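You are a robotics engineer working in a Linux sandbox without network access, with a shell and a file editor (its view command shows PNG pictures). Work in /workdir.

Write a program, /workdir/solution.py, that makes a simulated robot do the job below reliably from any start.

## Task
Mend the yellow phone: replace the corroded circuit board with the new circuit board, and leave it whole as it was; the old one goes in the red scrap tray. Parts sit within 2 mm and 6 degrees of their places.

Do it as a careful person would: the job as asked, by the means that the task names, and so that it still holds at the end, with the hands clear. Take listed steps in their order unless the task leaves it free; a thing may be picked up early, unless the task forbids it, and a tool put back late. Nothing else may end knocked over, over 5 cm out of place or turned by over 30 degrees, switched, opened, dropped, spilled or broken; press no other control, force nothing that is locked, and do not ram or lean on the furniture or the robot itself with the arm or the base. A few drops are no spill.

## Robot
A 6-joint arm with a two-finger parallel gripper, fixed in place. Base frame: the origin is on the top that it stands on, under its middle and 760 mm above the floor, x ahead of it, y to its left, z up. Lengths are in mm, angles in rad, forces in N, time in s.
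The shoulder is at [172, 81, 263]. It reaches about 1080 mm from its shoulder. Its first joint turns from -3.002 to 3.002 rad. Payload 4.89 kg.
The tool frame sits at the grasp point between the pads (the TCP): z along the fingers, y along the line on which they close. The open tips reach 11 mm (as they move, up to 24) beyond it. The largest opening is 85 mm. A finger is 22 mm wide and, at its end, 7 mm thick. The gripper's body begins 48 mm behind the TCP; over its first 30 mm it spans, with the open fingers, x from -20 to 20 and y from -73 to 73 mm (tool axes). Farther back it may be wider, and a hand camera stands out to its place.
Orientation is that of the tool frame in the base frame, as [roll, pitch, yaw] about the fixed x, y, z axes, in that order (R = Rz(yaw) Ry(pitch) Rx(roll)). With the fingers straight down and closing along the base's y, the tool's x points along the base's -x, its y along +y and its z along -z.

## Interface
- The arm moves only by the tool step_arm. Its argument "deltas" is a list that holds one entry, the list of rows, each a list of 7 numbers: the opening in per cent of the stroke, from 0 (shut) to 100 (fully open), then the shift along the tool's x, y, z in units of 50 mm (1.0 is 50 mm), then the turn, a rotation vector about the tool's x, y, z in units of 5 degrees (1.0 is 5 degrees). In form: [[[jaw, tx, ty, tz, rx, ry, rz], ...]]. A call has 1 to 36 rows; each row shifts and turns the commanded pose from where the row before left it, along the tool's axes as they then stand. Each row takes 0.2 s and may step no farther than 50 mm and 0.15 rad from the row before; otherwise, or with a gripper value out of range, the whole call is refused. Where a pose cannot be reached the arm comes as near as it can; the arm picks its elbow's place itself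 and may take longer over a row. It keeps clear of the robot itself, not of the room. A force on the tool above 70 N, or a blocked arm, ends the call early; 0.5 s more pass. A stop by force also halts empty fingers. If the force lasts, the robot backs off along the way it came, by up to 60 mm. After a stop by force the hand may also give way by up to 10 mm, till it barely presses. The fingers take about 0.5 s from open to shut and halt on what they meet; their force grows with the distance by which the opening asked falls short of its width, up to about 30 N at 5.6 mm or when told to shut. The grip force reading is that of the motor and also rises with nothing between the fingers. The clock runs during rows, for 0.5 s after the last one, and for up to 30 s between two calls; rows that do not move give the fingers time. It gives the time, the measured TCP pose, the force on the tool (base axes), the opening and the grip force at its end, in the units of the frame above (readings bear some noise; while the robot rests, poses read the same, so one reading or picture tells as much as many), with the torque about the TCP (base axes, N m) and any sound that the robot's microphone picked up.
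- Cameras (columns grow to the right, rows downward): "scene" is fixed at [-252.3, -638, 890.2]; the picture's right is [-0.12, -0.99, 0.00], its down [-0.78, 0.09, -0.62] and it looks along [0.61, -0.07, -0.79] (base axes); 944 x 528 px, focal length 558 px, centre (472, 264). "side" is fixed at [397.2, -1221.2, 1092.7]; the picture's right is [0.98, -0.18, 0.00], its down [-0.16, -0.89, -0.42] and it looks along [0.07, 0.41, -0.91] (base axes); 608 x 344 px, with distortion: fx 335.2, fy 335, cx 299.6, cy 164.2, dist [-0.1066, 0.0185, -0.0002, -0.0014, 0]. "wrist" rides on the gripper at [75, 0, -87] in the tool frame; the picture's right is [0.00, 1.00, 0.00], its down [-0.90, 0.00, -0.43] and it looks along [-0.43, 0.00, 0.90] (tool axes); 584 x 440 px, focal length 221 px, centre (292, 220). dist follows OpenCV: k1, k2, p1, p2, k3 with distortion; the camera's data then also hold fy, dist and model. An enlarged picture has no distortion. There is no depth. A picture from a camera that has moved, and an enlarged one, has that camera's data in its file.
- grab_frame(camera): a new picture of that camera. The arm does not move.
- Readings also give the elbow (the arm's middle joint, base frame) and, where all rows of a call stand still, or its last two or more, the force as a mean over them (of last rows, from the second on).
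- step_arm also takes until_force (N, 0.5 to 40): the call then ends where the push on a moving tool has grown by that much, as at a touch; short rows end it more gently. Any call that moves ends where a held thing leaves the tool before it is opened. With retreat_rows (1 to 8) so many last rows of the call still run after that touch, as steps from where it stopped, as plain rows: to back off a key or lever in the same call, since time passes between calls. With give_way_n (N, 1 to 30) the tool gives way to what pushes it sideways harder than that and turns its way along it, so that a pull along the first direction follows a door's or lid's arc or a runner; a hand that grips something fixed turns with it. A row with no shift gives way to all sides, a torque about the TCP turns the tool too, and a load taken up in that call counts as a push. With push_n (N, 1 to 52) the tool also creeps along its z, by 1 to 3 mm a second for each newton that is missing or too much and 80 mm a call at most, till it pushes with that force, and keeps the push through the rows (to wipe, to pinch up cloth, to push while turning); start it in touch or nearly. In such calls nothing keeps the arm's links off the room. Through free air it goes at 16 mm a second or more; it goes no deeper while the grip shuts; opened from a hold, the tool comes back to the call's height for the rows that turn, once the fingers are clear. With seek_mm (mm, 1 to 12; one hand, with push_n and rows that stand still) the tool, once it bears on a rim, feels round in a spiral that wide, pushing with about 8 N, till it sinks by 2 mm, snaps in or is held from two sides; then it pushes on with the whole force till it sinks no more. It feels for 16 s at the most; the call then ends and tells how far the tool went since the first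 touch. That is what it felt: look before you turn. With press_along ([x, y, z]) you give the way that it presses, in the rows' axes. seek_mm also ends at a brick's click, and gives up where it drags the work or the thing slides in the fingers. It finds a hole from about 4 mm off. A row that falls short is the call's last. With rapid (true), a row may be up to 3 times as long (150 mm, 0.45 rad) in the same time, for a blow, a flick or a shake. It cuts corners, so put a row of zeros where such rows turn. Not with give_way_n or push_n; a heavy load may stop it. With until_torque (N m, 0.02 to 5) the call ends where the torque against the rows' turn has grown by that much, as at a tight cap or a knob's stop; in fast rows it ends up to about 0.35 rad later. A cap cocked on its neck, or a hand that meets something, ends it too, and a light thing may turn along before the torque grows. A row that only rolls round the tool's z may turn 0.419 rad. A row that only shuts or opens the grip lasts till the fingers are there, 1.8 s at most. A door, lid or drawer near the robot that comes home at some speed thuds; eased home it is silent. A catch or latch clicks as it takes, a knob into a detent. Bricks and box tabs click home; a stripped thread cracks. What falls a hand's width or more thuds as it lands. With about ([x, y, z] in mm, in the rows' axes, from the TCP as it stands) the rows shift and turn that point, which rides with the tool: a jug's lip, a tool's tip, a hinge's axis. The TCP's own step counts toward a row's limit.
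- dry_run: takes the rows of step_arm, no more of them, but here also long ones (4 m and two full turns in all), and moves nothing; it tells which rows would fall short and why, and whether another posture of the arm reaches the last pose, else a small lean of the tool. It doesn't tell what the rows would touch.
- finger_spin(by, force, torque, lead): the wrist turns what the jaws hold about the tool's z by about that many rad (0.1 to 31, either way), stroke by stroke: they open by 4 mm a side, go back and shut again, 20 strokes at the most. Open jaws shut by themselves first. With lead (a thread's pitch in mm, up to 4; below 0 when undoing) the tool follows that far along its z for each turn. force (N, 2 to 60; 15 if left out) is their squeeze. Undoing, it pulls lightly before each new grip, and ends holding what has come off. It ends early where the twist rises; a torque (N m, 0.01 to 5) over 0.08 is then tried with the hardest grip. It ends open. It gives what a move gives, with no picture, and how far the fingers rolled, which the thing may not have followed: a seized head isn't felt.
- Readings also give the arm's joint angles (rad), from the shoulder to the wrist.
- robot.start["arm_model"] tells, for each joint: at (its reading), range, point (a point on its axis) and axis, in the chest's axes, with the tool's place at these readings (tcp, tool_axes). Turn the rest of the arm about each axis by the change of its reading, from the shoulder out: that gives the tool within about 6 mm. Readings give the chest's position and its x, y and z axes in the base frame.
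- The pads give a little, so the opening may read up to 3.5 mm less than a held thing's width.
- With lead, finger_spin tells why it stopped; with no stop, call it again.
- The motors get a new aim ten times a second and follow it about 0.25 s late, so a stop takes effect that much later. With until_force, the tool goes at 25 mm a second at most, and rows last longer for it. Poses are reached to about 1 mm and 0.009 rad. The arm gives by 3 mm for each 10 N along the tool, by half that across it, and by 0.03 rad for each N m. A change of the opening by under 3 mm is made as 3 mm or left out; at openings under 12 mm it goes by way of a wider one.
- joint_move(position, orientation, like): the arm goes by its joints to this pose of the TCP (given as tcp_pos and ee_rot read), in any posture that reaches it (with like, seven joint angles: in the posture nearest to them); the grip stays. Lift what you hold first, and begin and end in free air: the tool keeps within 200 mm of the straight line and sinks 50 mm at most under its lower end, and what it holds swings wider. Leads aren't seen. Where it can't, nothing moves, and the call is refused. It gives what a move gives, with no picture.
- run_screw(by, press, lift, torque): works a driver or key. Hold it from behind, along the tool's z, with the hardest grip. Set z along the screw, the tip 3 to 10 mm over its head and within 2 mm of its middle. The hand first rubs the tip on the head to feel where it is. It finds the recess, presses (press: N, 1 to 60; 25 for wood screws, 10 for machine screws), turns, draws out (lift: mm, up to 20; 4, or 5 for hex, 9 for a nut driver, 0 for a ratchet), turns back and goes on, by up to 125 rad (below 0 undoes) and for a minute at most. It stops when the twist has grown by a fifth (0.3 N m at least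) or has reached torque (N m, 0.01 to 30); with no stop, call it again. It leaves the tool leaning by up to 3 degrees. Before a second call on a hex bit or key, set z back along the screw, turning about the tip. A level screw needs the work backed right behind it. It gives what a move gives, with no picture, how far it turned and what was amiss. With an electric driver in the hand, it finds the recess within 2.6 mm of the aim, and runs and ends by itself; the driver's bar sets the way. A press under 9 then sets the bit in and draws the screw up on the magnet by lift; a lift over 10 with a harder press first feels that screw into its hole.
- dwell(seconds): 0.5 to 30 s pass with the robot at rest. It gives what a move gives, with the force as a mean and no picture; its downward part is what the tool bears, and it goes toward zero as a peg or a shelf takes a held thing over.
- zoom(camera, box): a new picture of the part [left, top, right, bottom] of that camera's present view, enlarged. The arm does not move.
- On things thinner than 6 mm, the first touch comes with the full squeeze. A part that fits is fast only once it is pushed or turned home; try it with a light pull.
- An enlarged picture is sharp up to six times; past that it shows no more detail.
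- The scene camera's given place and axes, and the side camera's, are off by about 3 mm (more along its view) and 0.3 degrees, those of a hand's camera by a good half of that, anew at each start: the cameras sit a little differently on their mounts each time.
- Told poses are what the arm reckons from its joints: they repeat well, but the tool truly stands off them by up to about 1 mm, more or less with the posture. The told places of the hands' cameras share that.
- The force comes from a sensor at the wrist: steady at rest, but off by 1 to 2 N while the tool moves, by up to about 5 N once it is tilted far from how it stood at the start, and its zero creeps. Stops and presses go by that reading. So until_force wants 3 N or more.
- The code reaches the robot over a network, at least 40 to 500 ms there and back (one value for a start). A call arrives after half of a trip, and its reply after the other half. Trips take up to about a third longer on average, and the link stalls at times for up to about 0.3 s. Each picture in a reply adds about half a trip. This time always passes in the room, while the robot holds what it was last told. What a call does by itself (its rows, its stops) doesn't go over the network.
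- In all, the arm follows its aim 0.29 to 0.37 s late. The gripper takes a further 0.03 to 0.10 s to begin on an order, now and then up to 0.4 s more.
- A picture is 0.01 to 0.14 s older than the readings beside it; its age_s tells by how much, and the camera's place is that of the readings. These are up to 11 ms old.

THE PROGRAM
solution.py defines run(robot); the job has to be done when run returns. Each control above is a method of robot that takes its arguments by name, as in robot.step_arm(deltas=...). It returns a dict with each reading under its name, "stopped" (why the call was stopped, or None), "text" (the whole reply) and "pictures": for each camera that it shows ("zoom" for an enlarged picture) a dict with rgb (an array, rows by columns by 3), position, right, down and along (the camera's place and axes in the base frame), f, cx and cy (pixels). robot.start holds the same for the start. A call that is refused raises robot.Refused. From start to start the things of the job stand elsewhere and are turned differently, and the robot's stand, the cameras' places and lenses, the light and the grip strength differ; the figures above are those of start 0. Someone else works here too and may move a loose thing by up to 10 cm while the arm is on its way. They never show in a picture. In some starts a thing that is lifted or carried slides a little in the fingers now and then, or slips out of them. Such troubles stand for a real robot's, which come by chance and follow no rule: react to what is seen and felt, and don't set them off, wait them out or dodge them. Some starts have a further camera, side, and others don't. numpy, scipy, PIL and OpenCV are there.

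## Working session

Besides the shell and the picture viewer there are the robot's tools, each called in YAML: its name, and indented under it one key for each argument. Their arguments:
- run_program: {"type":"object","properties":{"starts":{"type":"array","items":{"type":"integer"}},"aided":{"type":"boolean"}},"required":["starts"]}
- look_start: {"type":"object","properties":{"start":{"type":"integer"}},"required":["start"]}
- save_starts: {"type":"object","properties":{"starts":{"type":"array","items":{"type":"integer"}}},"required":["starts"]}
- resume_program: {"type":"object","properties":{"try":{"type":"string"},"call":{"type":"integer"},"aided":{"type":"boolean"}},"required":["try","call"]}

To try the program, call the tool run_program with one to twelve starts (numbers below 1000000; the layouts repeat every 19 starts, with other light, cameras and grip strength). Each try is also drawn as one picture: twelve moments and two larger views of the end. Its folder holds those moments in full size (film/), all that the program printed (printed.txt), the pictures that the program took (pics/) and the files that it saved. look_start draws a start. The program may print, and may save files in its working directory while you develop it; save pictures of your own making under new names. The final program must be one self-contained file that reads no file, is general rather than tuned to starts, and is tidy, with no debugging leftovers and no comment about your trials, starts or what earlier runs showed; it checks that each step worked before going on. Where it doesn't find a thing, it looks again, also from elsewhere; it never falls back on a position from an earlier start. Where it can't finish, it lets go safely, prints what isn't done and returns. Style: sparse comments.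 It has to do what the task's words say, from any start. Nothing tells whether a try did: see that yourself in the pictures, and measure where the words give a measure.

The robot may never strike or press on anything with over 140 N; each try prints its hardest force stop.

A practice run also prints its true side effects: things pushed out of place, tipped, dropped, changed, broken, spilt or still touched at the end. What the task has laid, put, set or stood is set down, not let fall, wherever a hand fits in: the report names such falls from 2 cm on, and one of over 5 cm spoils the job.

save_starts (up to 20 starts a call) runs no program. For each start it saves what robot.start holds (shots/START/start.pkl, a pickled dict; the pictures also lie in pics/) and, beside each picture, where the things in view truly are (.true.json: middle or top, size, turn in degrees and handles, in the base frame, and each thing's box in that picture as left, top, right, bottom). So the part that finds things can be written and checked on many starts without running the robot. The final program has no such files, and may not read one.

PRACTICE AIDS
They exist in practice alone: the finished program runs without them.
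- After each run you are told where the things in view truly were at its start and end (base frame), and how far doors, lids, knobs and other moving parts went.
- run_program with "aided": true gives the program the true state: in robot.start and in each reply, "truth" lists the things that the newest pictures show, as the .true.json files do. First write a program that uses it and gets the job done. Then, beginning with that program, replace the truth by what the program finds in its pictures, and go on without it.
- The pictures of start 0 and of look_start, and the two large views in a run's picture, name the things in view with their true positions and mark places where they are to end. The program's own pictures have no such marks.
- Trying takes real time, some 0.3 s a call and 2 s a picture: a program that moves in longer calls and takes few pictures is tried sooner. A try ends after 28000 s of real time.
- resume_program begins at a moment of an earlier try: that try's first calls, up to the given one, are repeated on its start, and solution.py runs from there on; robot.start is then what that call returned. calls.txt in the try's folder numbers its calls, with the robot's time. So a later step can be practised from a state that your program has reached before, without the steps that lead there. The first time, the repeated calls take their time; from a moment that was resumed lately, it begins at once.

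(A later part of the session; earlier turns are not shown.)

```bash
cd /workdir && cat src/20_vision.py src/25_colour.py
```

```text
# ---------------------------------------------------------------- seeing

SEEN = 0.62
LYING = (3, 3, 0.4, 0.005, 0.005, 0.1)
FREE = (3, 3, 3, 0.06, 0.06, 0.1)
LOOSE = (3, 3, 6, 0.2, 0.2, 0.1)


class View:
    """One picture. `mount` is the shared correction of its camera's told place."""

    def __init__(self, picture, mount=None, blockers=()):
        self.rgb = np.asarray(picture['rgb'])[..., :3].astype(np.float32)
        axes = np.column_stack([picture['right'], picture['down'], picture['along']])
        self.told = pose(picture['position'], Rotation.from_matrix(axes).as_matrix())
        self.focal = np.array([picture['f'], picture.get('fy', picture['f'])])
        self.centre = np.array([picture['cx'], picture['cy']]) - 0.5
        self.dist = picture.get('dist')
        self.mount = np.zeros(6) if mount is None else mount
        self.clear = np.ones(self.rgb.shape[:2], np.uint8)
        for solid in blockers:
            self.hide(solid)

    def hide(self, solid):
        hull = cv2.convexHull(np.clip(self.project(solid), -2e4, 2e4).round().astype(np.int32))
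        cv2.fillConvexPoly(self.clear, hull, 0)

    def camera(self, mount=None):
        mount = self.mount if mount is None else mount
        return self.told @ pose(mount[:3], mount[3:])

    def eye(self):
        return self.camera()[:3, 3]

    def project(self, points, mount=None):
        q = place(inv(self.camera(mount)), points)
        xy = q[..., :2] / np.maximum(q[..., 2:], 1.0)
        if self.dist is not None:
            r2 = np.minimum((xy ** 2).sum(-1, keepdims=True), 2.0)
            xy = xy * (1 + self.dist[0] * r2 + self.dist[1] * r2 ** 2)
        return xy * self.focal + self.centre

    def sample(self, uv, image=None):
        uv = np.clip(uv, -1e4, 1e4).astype(np.float32)
        image = self.rgb if image is None else image
        return cv2.remap(image, uv[..., 0], uv[..., 1], cv2.INTER_LINEAR, borderMode=cv2.BORDER_REPLICATE)

    def shows(self, uv):
        col, row = np.round(np.clip(uv, -9, 1e4)).astype(int).transpose(-1, *range(uv.ndim - 1))
        h, w = self.clear.shape
        inside = (col > 0) & (col < w - 1) & (row > 0) & (row < h - 1)
        return inside & (self.clear[np.clip(row, 0, h - 1), np.clip(col, 0, w - 1)] > 0)

    def scale(self, point):
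        """Pixels per mm at a point."""
        return self.focal[0] / max(place(inv(self.camera()), point)[2], 1.0)

    def rectify(self, plane, half, cell):
        """The picture on the xy plane of a pose (rows along y), and where it is visible."""
        xs, ys = (np.arange(-int(h / cell), int(h / cell) + 1) * cell for h in half)
        x, y = np.meshgrid(xs, ys)
        uv = self.project(place(plane, np.stack([x, y, 0 * x], -1)))
        blur = 0.4 * cell * self.scale(plane[:3, 3])
        image = cv2.GaussianBlur(self.rgb, (0, 0), blur) if blur > 0.5 else self.rgb
        return self.sample(uv, image), self.shows(uv), xs, ys


class Edges:
    """The edges that a view shows within `span` mm of where a posed part has its own."""

    def __init__(self, view, part, T, span):
        self.view = view
        points = part.points.copy()
        facing = ((place(inv(T), view.eye()) - points) * part.normals).sum(1) > 0
        points[facing, 2] = part.lows[facing]
        uv = view.project(place(T, points))
        along = view.project(place(T, points + np.cross((0, 0, 1), part.normals) * 0.1)) - uv
        out = view.project(place(T, points + part.normals * 0.1)) - uv
        along /= np.linalg.norm(along, axis=1, keepdims=True) + 1e-12
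        normal = along[:, ::-1] * (1, -1)
        normal *= np.sign((normal * out).sum(1, keepdims=True))
        density = np.maximum((normal * out).sum(1) * 10, 0.05)
        margin = (0.8 * density + 1)[:, None] * normal
        keep = view.shows(uv + margin) & view.shows(uv - margin)
        self.index = np.flatnonzero(keep)
        self.points, self.normal, self.density = points[keep], normal[keep], density[keep]
        self.polar = part.tints[keep].sum(1).clip(-1, 1)
        self.is_mark = part.is_mark[keep]
        self.target = uv[keep]
        self.found = np.zeros(len(self.index), bool)
        self.offset = np.zeros(len(self.index))
        if len(self.index):
            self.locate(along[keep], part.tints[keep], span)
        self.sigma = np.hypot(np.where(self.is_mark, 0.1, 0.35), 0.3 / self.density)

    def locate(self, along, tints, span):
        scale = np.median(self.density)
        reach = np.maximum(span * self.density, 1.5)[:, None]
        s = np.arange(-np.ceil(reach.max()) - 2, np.ceil(reach.max()) + 2.1, 0.5)
        image = cv2.GaussianBlur(self.view.rgb, (0, 0), max(0.6, 0.11 * scale))
        ray = self.target[:, None] + s[None, :, None] * self.normal[:, None]
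        profile = sum(self.view.sample(ray + k * scale * along[:, None], image) for k in (-0.35, 0, 0.35)) / 3
        change = (profile[:, 2:] - profile[:, :-2]) * max(1.0, 0.2 * scale)
        s = s[1:-1]
        response = np.where(tints.any(1)[:, None], -(change * tints[:, None]).sum(2), np.linalg.norm(change, axis=2))
        peak = np.zeros(response.shape, bool)
        peak[:, 1:-1] = (response[:, 1:-1] >= response[:, :-2]) & (response[:, 1:-1] > response[:, 2:])
        worth = np.sqrt(response.clip(0)) * (1 - 0.5 * (s / reach) ** 2) * (peak & (np.abs(s) <= reach))
        rows, k = np.arange(len(worth)), worth.argmax(1).clip(1, len(s) - 2)
        a, b, c = (response[rows, k + i] for i in (-1, 0, 1))
        shift = s[k] + 0.25 * (a - c) / np.minimum(a - 2 * b + c, -1e-6)
        self.found = (worth[rows, k] > 0) & (b > 3.5)
        shift = np.where(self.found, shift, 0)
        self.offset = shift / self.density
        self.target = self.target + shift[:, None] * self.normal

    def misfit(self, T, bloom, mount=None):
        """Distances in mm; light areas look `bloom` pixels wider than they are."""
        uv = self.view.project(place(T, self.points), mount)
        return (((uv - self.target) * self.normal).sum(1) + bloom * self.polar) / self.density * self.found


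def solve(misfit, x, spread, sigma, width):
    """Robust Gauss-Newton; x is drawn toward zero with the given spread."""
    for _ in range(4):
        r = misfit(x)
        J = np.column_stack([(misfit(x + d) - r) / 1e-3 for d in np.diag(spread) * 1e-3])
        w = 0.4 / sigma ** 2 / (1 + (r / np.maximum(width, 1.5 * sigma)) ** 2) ** 2
        x = x - spread * np.linalg.solve(J.T @ (J * w[:, None]) + np.eye(len(x)), J.T @ (w * r) + x / spread)
    return x


def nudged(part, T, x):
    return turned(T @ pose(x[:3]), part.middle, x[3:6])


def agreement(part, views, T):
    """Share of the part's visible edges that the views show in their places."""
    edges = [Edges(view, part, T, 0.9) for view in views]
    weight = np.concatenate([np.where(e.is_mark, 1.0, 0.4) for e in edges])
    good = np.concatenate([e.found & (np.abs(e.offset) < 2.2 * e.sigma + 0.1) for e in edges])
    whole = np.where(part.is_mark, 1.0, 0.4).sum()
    share = (weight * good).sum() / max(weight.sum(), 0.5 * whole)
    face = views[0].sample(views[0].project(place(T, part.face))[None])[0] + 12
    odd = face.min(1) < 150 if part.colour == 'white' else face[:, 2] > 1.5 * face[:, 0]
    return share if part.colour == 'blue' else share * min(1, 1.25 - odd.mean())


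def fit(part, views, T, spread, spans=(2.0, 1.2, 0.7, 0.5)):
    """Refines a part's pose; returns it and its agreement."""
    spread = np.r_[spread, 0.4]
    x = np.zeros(7)
    for span in spans:
        edges = [Edges(view, part, nudged(part, T, x), span) for view in views]
        x = solve(lambda x: np.concatenate([e.misfit(nudged(part, T, x), x[6]) for e in edges]),
                  x, spread, np.concatenate([e.sigma for e in edges]), 0.5 * span - 0.1)
    T = nudged(part, T, x)
    return T, agreement(part, views, T)


def reconcile(part, sightings, T):
    """The camera mount and part pose that explain several (view, apparent pose) pairs; T's height is known."""
    def misfit(x):
        errors = [inv(nudged(part, T, x)) @ view.camera(x[6:]) @ inv(view.camera()) @ seen for view, seen in sightings]
        return np.concatenate([np.r_[place(E, part.middle) - part.middle, 70 * rotvec(E)] for E in errors])

    spread = np.array([5, 5, 0.03, 0.002, 0.002, 0.05, 3, 3, 3, 0.003, 0.003, 0.003])
    x = solve(misfit, np.zeros(12), spread, 0.08, 50)
    return x[6:], nudged(part, T, x)


def candidates(part, view, T, radius, swing, tip=(0, 0, 0), count=4):
    """(score, pose) of edge matches within `radius` mm and `swing` rad of T, in its plane or tipped out of it."""
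    plane = T @ pose(part.middle)
    cell = max(0.8 / view.scale(plane[:3, 3]), min(part.size / 45, 0.8), 0.3)
    image, seen, xs, ys = view.rectify(plane, (radius + part.size + 3,) * 2, cell)
    gx, gy = (cv2.Sobel(image, cv2.CV_32F, *d) / 8 for d in ((1, 0), (0, 1)))
    soft = lambda a: cv2.GaussianBlur(a.sum(2), (0, 0), 0.9)
    field = (soft(gx * gx - gy * gy) + 2j * soft(gx * gy)) / (soft(gx * gx + gy * gy) + 30)
    field = field * cv2.erode(seen.astype(np.uint8), np.ones((5, 5), np.uint8))
    shape = [fft.next_fast_len(n) for n in field.shape]
    spectrum = fft.fft2(field.astype(np.complex64), shape)
    eye = place(inv(plane), view.eye())
    cast = lambda points: (eye + (points - eye) * eye[2] / (eye[2] - points[:, 2:])) @ (1, 1j, 0) / cell
    stance = lambda yaw: pose(turn=tip) @ flat(0, 0, 0, yaw) @ pose(-part.middle)
    ahead = part.points + 0.1 * np.cross((0, 0, 1), part.normals)
    weight = np.where(part.is_mark, 1.0, 0.6)
    step = min(2 * cell / part.size, 0.12)
    swing = min(swing, np.pi / part.symmetry)
    best, best_yaw = np.full(field.shape, -np.inf), np.zeros(field.shape)
    for yaw in np.linspace(-swing, swing, 2 * int(np.ceil(swing / step)) + 1):
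        at = cast(place(stance(yaw), part.points))
        along = np.angle(cast(place(stance(yaw), ahead)) - at)
        stamp = np.zeros(shape, np.complex64)
        np.add.at(stamp, (np.round(at.imag).astype(int) % shape[0], np.round(at.real).astype(int) % shape[1]),
                  -weight * np.exp(2j * along) / weight.sum())
        score = fft.ifft2(spectrum * fft.fft2(stamp).conj()).real[:len(ys), :len(xs)]
        best_yaw[score > best] = yaw
        best = np.maximum(best, score)
    best[(np.abs(ys)[:, None] > radius) | (np.abs(xs) > radius)] = -np.inf
    matches = []
    while len(matches) < count and best.max() > 0.12:
        row, col = np.unravel_index(best.argmax(), best.shape)
        matches.append((best[row, col], plane @ flat(xs[col], ys[row]) @ stance(best_yaw[row, col])))
        best[np.hypot(ys[:, None] - ys[row], xs - xs[col]) < 3] = -np.inf
    return matches


def search(part, view, guesses, radius, swing, spread):
    """The best pose of a part near any of the guesses, and its agreement."""
    results = [(None, 0.0)]
    for guess in guesses:
        for _, T in candidates(part, view, guess, radius, swing):
            results.append(fit(part, [view], T, spread))
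            if results[-1][1] > 0.85:
                return results[-1]
    return max(results, key=lambda result: result[1])


def scan(part, view, centre, radius, swing, stances):
    """(agreement, pose) of the likeliest matches over several (height of the top, tip) stances."""
    matches = [match for z, tip in stances
               for match in candidates(part, view, centre @ flat(0, 0, z) @ pose(-part.middle), radius, swing, tip)]
    matches.sort(key=lambda match: -match[0])
    spans = np.clip(part.size / 10, 1.2, 3.5), 2.0 if part.size > 15 else 1.0, 1.2, 0.7, 0.5
    return [fit(part, [view], T, LOOSE, spans)[::-1] for _, T in matches[:6]]


def crossing(rays):
    """The point nearest to some (eye, point) rays."""
    across = [np.eye(3) - np.outer(*[unit(point - eye)] * 2) for eye, point in rays]
    return np.linalg.solve(sum(across), sum(A @ eye for A, (eye, _) in zip(across, rays)))


def hues(rgb):
    """Masks of yellow, blue and red pixels."""
    r, g, b = np.moveaxis(rgb + 6, -1, 0)
    return ((r > 1.5 * b) & (g > 1.3 * b) & (g > 0.58 * r) & (r > 0.92 * g) & (r > 70),
            (b > 1.22 * r) & (b > 1.03 * g) & (g > 0.95 * r),
            (r > 1.5 * g) & (r > 1.45 * b))


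def yellow_spots(view):
    """Places of phone-sized yellow things that lie among blue, each with a score, best first."""
    cell = 3.0
    image, seen, xs, ys = view.rectify(flat(0, 0, SHELL.top - 4), (1150, 1150), cell)
    yellow, blue, _ = (mask & seen for mask in hues(image))
    count, labels, stats, middles = cv2.connectedComponentsWithStats(
        cv2.morphologyEx(yellow.astype(np.uint8), cv2.MORPH_CLOSE, np.ones((3, 3), np.uint8)))
    spots = []
    for k in range(1, count):
        if not 900 < stats[k, cv2.CC_STAT_AREA] * cell ** 2 < 14000:
            continue
        rows, cols = np.nonzero(labels == k)
        (x, y), sides, _ = cv2.minAreaRect(np.c_[xs[cols], ys[rows]].astype(np.float32))
        distance = np.hypot(xs - x, ys[:, None] - y)
        ring = seen & (distance > 60) & (distance < 120)
        likeness = np.exp(-np.sum((np.log((np.sort(sides) + 1) / (64, 126)) / 0.45) ** 2))
        spots.append(((blue[ring].sum() / max(ring.sum(), 1) + 0.05) * likeness, np.array([x, y, 0.0])))
    return sorted(spots, key=lambda spot: -spot[0])
```

```bash
cd /workdir && cat src/30_arm.py src/35_bench.py
```

```text
# ---------------------------------------------------------------- moving

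STROKE = 85.0
ROLL_LIMIT = 2.95
DOWN = np.array([0, 0, -1.0])


def lean_of(hand):
    return np.arccos(np.clip(-hand[2, 2], -1, 1))


def plumb(hand):
    axis = np.cross(hand[:3, 2], DOWN) / np.sinc(lean_of(hand) / np.pi)
    return pose(hand[:3, 3], pose(turn=axis)[:3, :3] @ hand[:3, :3])


class Arm:
    def __init__(self, robot):
        self.robot = robot
        self.mount = np.zeros(6)
        self.read(robot.start)
        self.aim = self.tool.copy()
        self.lens_places = [inv(self.tool) @ View(robot.start['pictures']['wrist']).told]
        self.opening = min(self.width, STROKE)
        self.heard = ''
        self.lost = False

    def read(self, reply):
        self.tool = pose(reply['tcp_pos'], Rotation.from_euler('xyz', reply['ee_rot']).as_matrix())
        self.force = np.array(reply.get('mean force', reply['wrist_force']), float)
        self.width = reply['width']
        self.roll = reply['joint angles'][-1]

    def send(self, rows, **options):
        """Runs rows of (shift in mm, turn in rad); returns why they were cut short, if they were."""
        rows = [[100 * self.opening / STROKE, *map(float, np.r_[shift / 50, turn / np.radians(5)])] for shift, turn in rows]
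        for first in range(0, len(rows), 36):
            reply = self.robot.step_arm(deltas=[rows[first:first + 36]], **options)
            self.read(reply)
            self.heard += str(reply.get('heard', ''))
            trace(reply, options); self.text = reply['text']  #dev
            if reply['stopped']:
                self.lost |= 'left the tool' in reply['stopped']
                self.aim = self.tool.copy()
                return reply['stopped']
        return None

    def move(self, *targets, step=40.0, free=False, **options):
        """Straight lines through the targets; `free` says that nothing is touched at the end."""
        rows = []
        for target in targets:
            shift, turn = (inv(self.aim) @ target)[:3, 3], self.turn_to(target)
            n = max(1, int(np.ceil(max(np.linalg.norm(shift) / step, np.linalg.norm(turn) / 0.14))))
            rows += [(Rotation.from_rotvec(-turn * i / n).apply(shift) / n, turn / n) for i in range(n)]
            self.aim = target.copy()
        stopped = self.send(rows + [(np.zeros(3), np.zeros(3))] * free, **options)
        if free and not stopped:
            drift = inv(self.aim) @ self.tool
            short = np.linalg.norm(drift[:3, 3]) > 5 or np.linalg.norm(rotvec(drift)) > 0.04
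            if short: say('SHORT', drift[:3, 3], rotvec(drift), self.text, loud=True)  #dev
            self.aim = self.tool.copy() if short else self.aim @ pose(0.25 * drift[:3, 3], 0.15 * rotvec(drift))
        return stopped

    def turn_to(self, target):
        return rotvec(inv(self.aim) @ target)

    def roll_at(self, target):
        """The last joint's angle at an upright tool pose, unwrapped."""
        bearing = lambda T: np.arctan2(T[1, 3], T[0, 3] - 60) - np.arcsin(min(1, 140 / np.hypot(T[1, 3], T[0, 3] - 60)))
        heading = lambda T: np.arctan2(T[1, 0], T[0, 0])
        return self.roll + wrap(bearing(target) - bearing(self.tool)) - wrap(heading(target) - heading(self.tool))

    def travel(self, target, height):
        """Up to `height` if need be, across with the hand upright, and down onto the target."""
        start, end = (raised(T, max(0, height - T[2, 3])) for T in (self.aim, target))
        way = [start] * bool(self.aim[2, 3] < height - 1) + [plumb(start)] * bool(lean_of(start) > 0.1)
        turn = wrap(self.roll_at(target)) - self.roll
        way += [plumb(start) @ flat(0, 0, 0, turn / 2)] * bool(abs(turn) > 2.4)
        way += [plumb(end)] * bool(lean_of(end) > 0.1) + [end] + [target] * bool(target[2, 3] < height)
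        return self.move(*way, free=True)

    def hold(self, rows=2):
        return self.send([(np.zeros(3), np.zeros(3))] * rows)

    def grip(self, opening):
        self.opening = float(np.clip(opening, 0, STROKE))
        return self.hold(3)

    def touch(self, target, force=4.0, step=1.0):
        """Moves straight toward the target and tells whether something stopped the tool."""
        start = self.aim[:3, 3].copy()
        way = target[:3, 3] - start
        stopped = self.move(target, step=step, until_force=force)
        if stopped and "row's line" in stopped:
            self.aim = pose(start + way * (way @ (self.tool[:3, 3] - start)) / (way @ way), target[:3, :3])
        return bool(stopped)

    def lift(self, height, **options):
        return self.move(raised(self.aim, height), **options)

    def blockers(self):
        half, tip = self.width / 2, tip_reach(self.width)
        solids = [corners((-45, 38), (-75, 75), (-62, -58))]
        for s in (-1, 1):
            pad = corners((-11.5, 11.5), (s * (half - 0.2), s * (half + 13)), (tip - 38, tip + 0.5))
            link = np.vstack([corners((-14, 14), (s * (half + 3), s * (half + 19)), (tip - 32,)),
                              corners((-20, 20), (s * (half + 1), s * (half + 34)), (tip - 52,)),
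                              corners((-20, 20), (s * (0.6 * half + 2), s * (half + 34)), (-62,))])
            solids += [pad, link]
        return [place(self.tool, solid) for solid in solids]

    def lens(self):
        mean = np.mean(self.lens_places, axis=0)
        return pose(mean[:3, 3], Rotation.from_matrix(mean[:3, :3]).as_matrix())

    def look(self, points=None, hidden=()):
        """A hand camera picture, enlarged onto the points if there are any."""
        if points is None:
            picture = self.robot.grab_frame(camera='wrist')['pictures']['wrist']
        else:
            lens = self.robot.start['pictures']['wrist']
            size = np.array(lens['rgb'].shape[1::-1])
            q = place(inv(self.tool @ self.lens()), points)
            uv = np.clip(lens['f'] * q[:, :2] / np.maximum(q[:, 2:], 5) + (lens['cx'], lens['cy']), 0, size)
            half = np.maximum(np.ptp(uv, axis=0), size / 6) / 2
            middle = np.clip((uv.min(0) + uv.max(0)) / 2, half, size - half)
            box = [int(v) for v in np.r_[middle - half, middle + half]]
            picture = self.robot.zoom(camera='wrist', box=box)['pictures']['zoom']
        view = View(picture, self.mount, self.blockers() + list(hidden))
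        self.lens_places.append(inv(self.tool) @ view.told)
        view.tool = view.told @ inv(self.lens())
        return view


# ---------------------------------------------------------------- planning

MAT, TRAY_FLOOR, RISER_TOP = 8.0, 12.0, 15.0
MAT_SIZE = (500, 230)
UPRIGHT = np.array([[0, 1, 0], [1, 0, 0], [0, 0, -1.0]])
MAX_LEAN = 0.7

Grasp = namedtuple('Grasp', 'hand width opening usual')
Push = namedtuple('Push', 'hand opening shift')


def hand_points(opening):
    """Points on the underside of the fingers, the gripper's body and its camera."""
    half, tip = opening / 2, tip_reach(opening)
    profile = (0, 11.5, 9), (2.5, 12, 11.5), (6, 12, 13), (12, 12, 14), (20, 13, 16), (32, 15, 21), (52, 21, 35)
    fingers = [corners(np.linspace(-x, x, 3 if back else 7), s * (half + np.linspace(0, y, 3)), (tip - back,))
               for back, x, y in profile for s in (-1, 1)]
    body = [corners(xs, np.linspace(-y, y, 7), (z,)) for xs, y, z in (((-45, 38), 75, -55), ((60, 100), 45, -70))]
    return np.vstack(fingers + body)


def top_of(box, T, x, y):
    """Height of a posed box over the points (x, y), zero beside it."""
    start, up = place(inv(T), np.stack([x, y, 0 * x], -1)), T[2, :3] + 1e-9
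    a, b = (box.min(0) - start) / up, (box.max(0) - start) / up
    low, high = np.minimum(a, b).max(-1), np.maximum(a, b).min(-1)
    return np.where(low < high, high, 0)


class Bench:
    """Where everything is. Maps have cells of 1 mm in the frame in which the phone was first found."""
    HALF = (400, 250)

    def __init__(self, phone, parts):
        self.frame = phone
        self.where = {thing: phone for thing in [CHASSIS] + parts}
        self.stand, self.snags = None, []
        self.x, self.y = np.meshgrid(*(np.arange(-h, h + 1.0) for h in self.HALF))
        self.blue = np.zeros(self.x.shape, bool)
        self.mat = np.ones(self.x.shape, bool)

    def add_view(self, view):
        image, seen, _, _ = view.rectify(raised(self.frame, MAT), self.HALF, 1.0)
        self.blue |= cv2.morphologyEx((hues(image)[1] & seen).astype(np.uint8), cv2.MORPH_CLOSE, np.ones((7, 7), np.uint8)) > 0
        within, around = (cv2.boxFilter(self.blue.astype(np.float32), -1, (MAT_SIZE[0] + k, MAT_SIZE[1] + k), normalize=False,
                                        borderType=cv2.BORDER_CONSTANT) for k in (1, 13))
        best = (2 * within - around).argmax()
        self.mat = (np.abs(self.x - self.x.flat[best]) <= MAT_SIZE[0] / 2) & (np.abs(self.y - self.y.flat[best]) <= MAT_SIZE[1] / 2)

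    def settled(self, part, T):
        """What seems to lie flat on the mat does so exactly."""
        on_mat = part.laid(T, self.frame[2, 3] + MAT)
        return on_mat if np.abs(place(T, part.box) - place(on_mat, part.box)).max() < 1.4 else T

    def solids(self, without=None):
        fixed = [] if self.stand is None else [(self.stand, box) for box in RISERS]
        return fixed + self.snags + [(T, box) for thing, T in self.where.items() if thing is not without for box in thing.solids]

    def add_snag(self, hand, opening):
        """Keeps the fingers from going again where a grip has failed."""
        depths = tip_reach(opening) + np.array([-6, 10])
        self.snags += [(hand, corners((-6, 6), s * (opening / 2 + np.array([1, 7])), depths)) for s in (-1, 1)]

    def highest(self, without):
        return max(place(T, box)[:, 2].max() for T, box in self.solids(without))

    def cells(self, points):
        cells = np.round(place(inv(self.frame), points)[..., :2] + self.HALF).astype(int)
        return cells[..., 1].clip(0, 2 * self.HALF[1]), cells[..., 0].clip(0, 2 * self.HALF[0])

    def relief(self, solids):
        heights = MAT * self.mat
        for T, box in solids:
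            rows, cols = self.cells(place(T, box))
            window = np.s_[rows.min():rows.max() + 1, cols.min():cols.max() + 1]
            heights[window] = np.maximum(heights[window], top_of(box, inv(self.frame) @ T, self.x[window], self.y[window]))
        return heights

    def gauge(self, without):
        """A function that tells how high the lowest of some points stands over what lies beneath."""
        heights = self.relief(self.solids(without)) + self.frame[2, 3]
        return lambda points: (points[..., 2] - heights[self.cells(points)]).min(-1)

    def free_spot(self, part, taken):
        """A place on the mat near the part's seat with room all round, also for the fingers."""
        solids = self.solids(part) + [(T, part.box) for T in taken]
        free = self.blue & (self.relief(solids) == MAT)
        room = cv2.distanceTransform(free.astype(np.uint8), cv2.DIST_L2, 5)
        least = lambda hx, hy: cv2.erode(room, np.ones((2 * int(hy) + 1, 2 * int(hx) + 1), np.uint8), borderValue=0)
        room = np.minimum(least(part.half[0] + 14, 12) + 6, least(*part.half))
        best = (np.hypot(self.x, 0.7 * (self.y - part.middle[1])) + 0.3 * (28 - room).clip(0) ** 2).argmin()
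        say('spot', part.name, self.x.flat[best], self.y.flat[best], room.flat[best])  #dev
        return self.frame @ flat(self.x.flat[best], self.y.flat[best] - part.middle[1], MAT - part.foot)


def jaw_frames(part, T):
    """Hand poses with the jaws on two opposite walls: (pose, width, points of a wall, cost)."""
    pairs = [(0, part.width, part.middle[1], corners((0,), part.sides, (part.foot, part.top)), 0)]
    if part.ends:
        middle, half = np.mean(part.ends), min(part.half[0], 18.5)
        pairs.append((1, np.ptp(part.ends), middle, corners((-half, half), (middle,), (part.foot, part.top)), 2))
    for axis, width, middle, wall, cost in pairs:
        across = T[:3, axis]
        if abs(across[2]) > 0.8:
            continue
        down = unit(DOWN + across[2] * across)
        square = np.arctan2(np.cross(down, -T[:3, 2]) @ across, down @ -T[:3, 2])
        for pitch in {np.clip(square, -limit, limit) for limit in (MAX_LEAN, MAX_LEAN / 2, 0.06)}:
            along = Rotation.from_rotvec(pitch * across).apply(down)
            for y in (across, -across):
                hand = pose(place(T, (0, middle, part.tips)), np.column_stack([np.cross(y, along), y, along]))
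                yield hand @ pose((0, 0, -tip_reach(width))), width, wall, cost + 5 * abs(square - pitch) + abs(pitch)


def best_grasp(part, T, gauge, dislike, least_bite=12.0):
    """The best grip that leaves room for the fingers, or None. `dislike` rates a hand pose."""
    best, best_cost = None, 50
    for hand, width, wall, base_cost in jaw_frames(part, T):
        length, height = np.ptp(wall, axis=0)[:2].max(), part.top - part.foot
        slack = max(length / 2 - 8, 7)
        shifts = corners(np.linspace(-slack, slack, 13), (0,), np.arange(-6, 6.1, 0.5))
        spots = place(inv(hand) @ T, lattice(wall, min(0.8, height / 4))) - (0, 0, tip_reach(width))
        covered = (np.abs(spots[:, 0] - shifts[:, :1]) < 11) * np.clip((shifts[:, 2:] - spots[:, 2] - 1.5) / 2, 0, 1)
        bite = covered.mean(1) * length * height
        shifts, bite = shifts[bite >= least_bite], bite[bite >= least_bite]
        if not len(shifts):
            continue
        usual = (np.abs(shifts).max(1) < 0.1) & (base_cost < 0.9)
        costs = base_cost + dislike(hand) + np.where(usual, 0, 1 + 40 / bite + np.abs(shifts) @ (0.1, 0, 0.3))
        for margin, penalty in ((9, 0), (6.5, 0.8), (4, 2.5)):
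            spread = hand_points(width + margin)
            points = np.vstack([hand_points(width), spread, spread - (0, 0, 12)])
            total = np.where(gauge(place(hand, points + shifts[:, None])) > 0.4, costs + penalty, np.inf)
            k = total.argmin()
            if total[k] < best_cost:
                best, best_cost = Grasp(hand @ pose(shifts[k]), width, width + margin, usual[k]), total[k]
    return best


def best_push(part, T, gauge, dislike):
    """The shortest straight push after which the part can be gripped, or None."""
    best, shortest = None, 240
    body, centre = place(T, part.body), place(T, part.centre)
    resting = min(gauge(body), 0)
    heading = max((T[:2, k] for k in (1, 0, 2)), key=lambda axis: round(np.hypot(*axis), 1)) @ (1, 1j)
    ways = [np.array([np.cos(a), np.sin(a), 0]) for a in np.angle(heading) + np.arange(0, 6, np.pi / (4 if part is BLOCK else 2))]
    for opening, aside in ((14, 0), (0, 0), (0, 5), (0, -5), (0, 10), (0, -10))[part is BLOCK:]:
        fingers = hand_points(opening)
        for way in ways:
            tcp = centre + (((body - centre) @ way).min() - 14) * way + aside * np.cross(way, DOWN)
            tcp[2] = place(T, part.middle)[2] + tip_reach(opening) - 7
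            hand = min((pose(tcp, np.column_stack([x, np.cross(DOWN, x), DOWN])) for x in (way, -way)), key=dislike)
            rises = [0.0]
            for distance in range(0, shortest, 4):
                shift = distance * way
                rises.append(-gauge(place(hand, fingers) + shift))
                if max(rises) > 6 or gauge(body + shift) < resting - 1:
                    break
                if distance % 8 == 4 and best_grasp(part, pose(shift) @ T, gauge, dislike, least_bite=20):
                    grounded = rises[1] > max(rises) - 0.3
                    best, shortest = Push(raised(hand, max(rises) + (-1.5 if grounded else 0.4)), opening, shift), distance
                    break
        if best:
            return best


def landing(part, T, hold, width, gauge, dislike):
    """A hand pose that sets the held part down at T, or turned round on that spot; None if none has room."""
    options = []
    for yaw in (0, np.pi) + (np.pi / 2, -np.pi / 2) * (part.symmetry == 4):
        square = turned(T, part.centre, (0, 0, yaw)) @ inv(hold)
        lean = np.arctan2(-square[2, 0], -square[2, 2])
        for limit in (MAX_LEAN, 0.5, 0.3):
            tip = lean - np.clip(lean, -limit, limit)
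            hand = turned(square, place(hold, part.centre), (0, tip, 0))
            hand = raised(hand, T[2, 3] + part.foot - place(hand @ hold, part.box)[:, 2].min())
            fall = max(0, -gauge(place(hand, hand_points(width))))
            if fall < 12:
                options.append((dislike(hand) + fall + 15 * min(tip ** 2, abs(tip)) + 0.3 * abs(yaw), raised(hand, fall)))
    cost, hand = min(options, key=lambda option: option[0], default=(np.inf, None))
    return hand if cost < 80 else None
```

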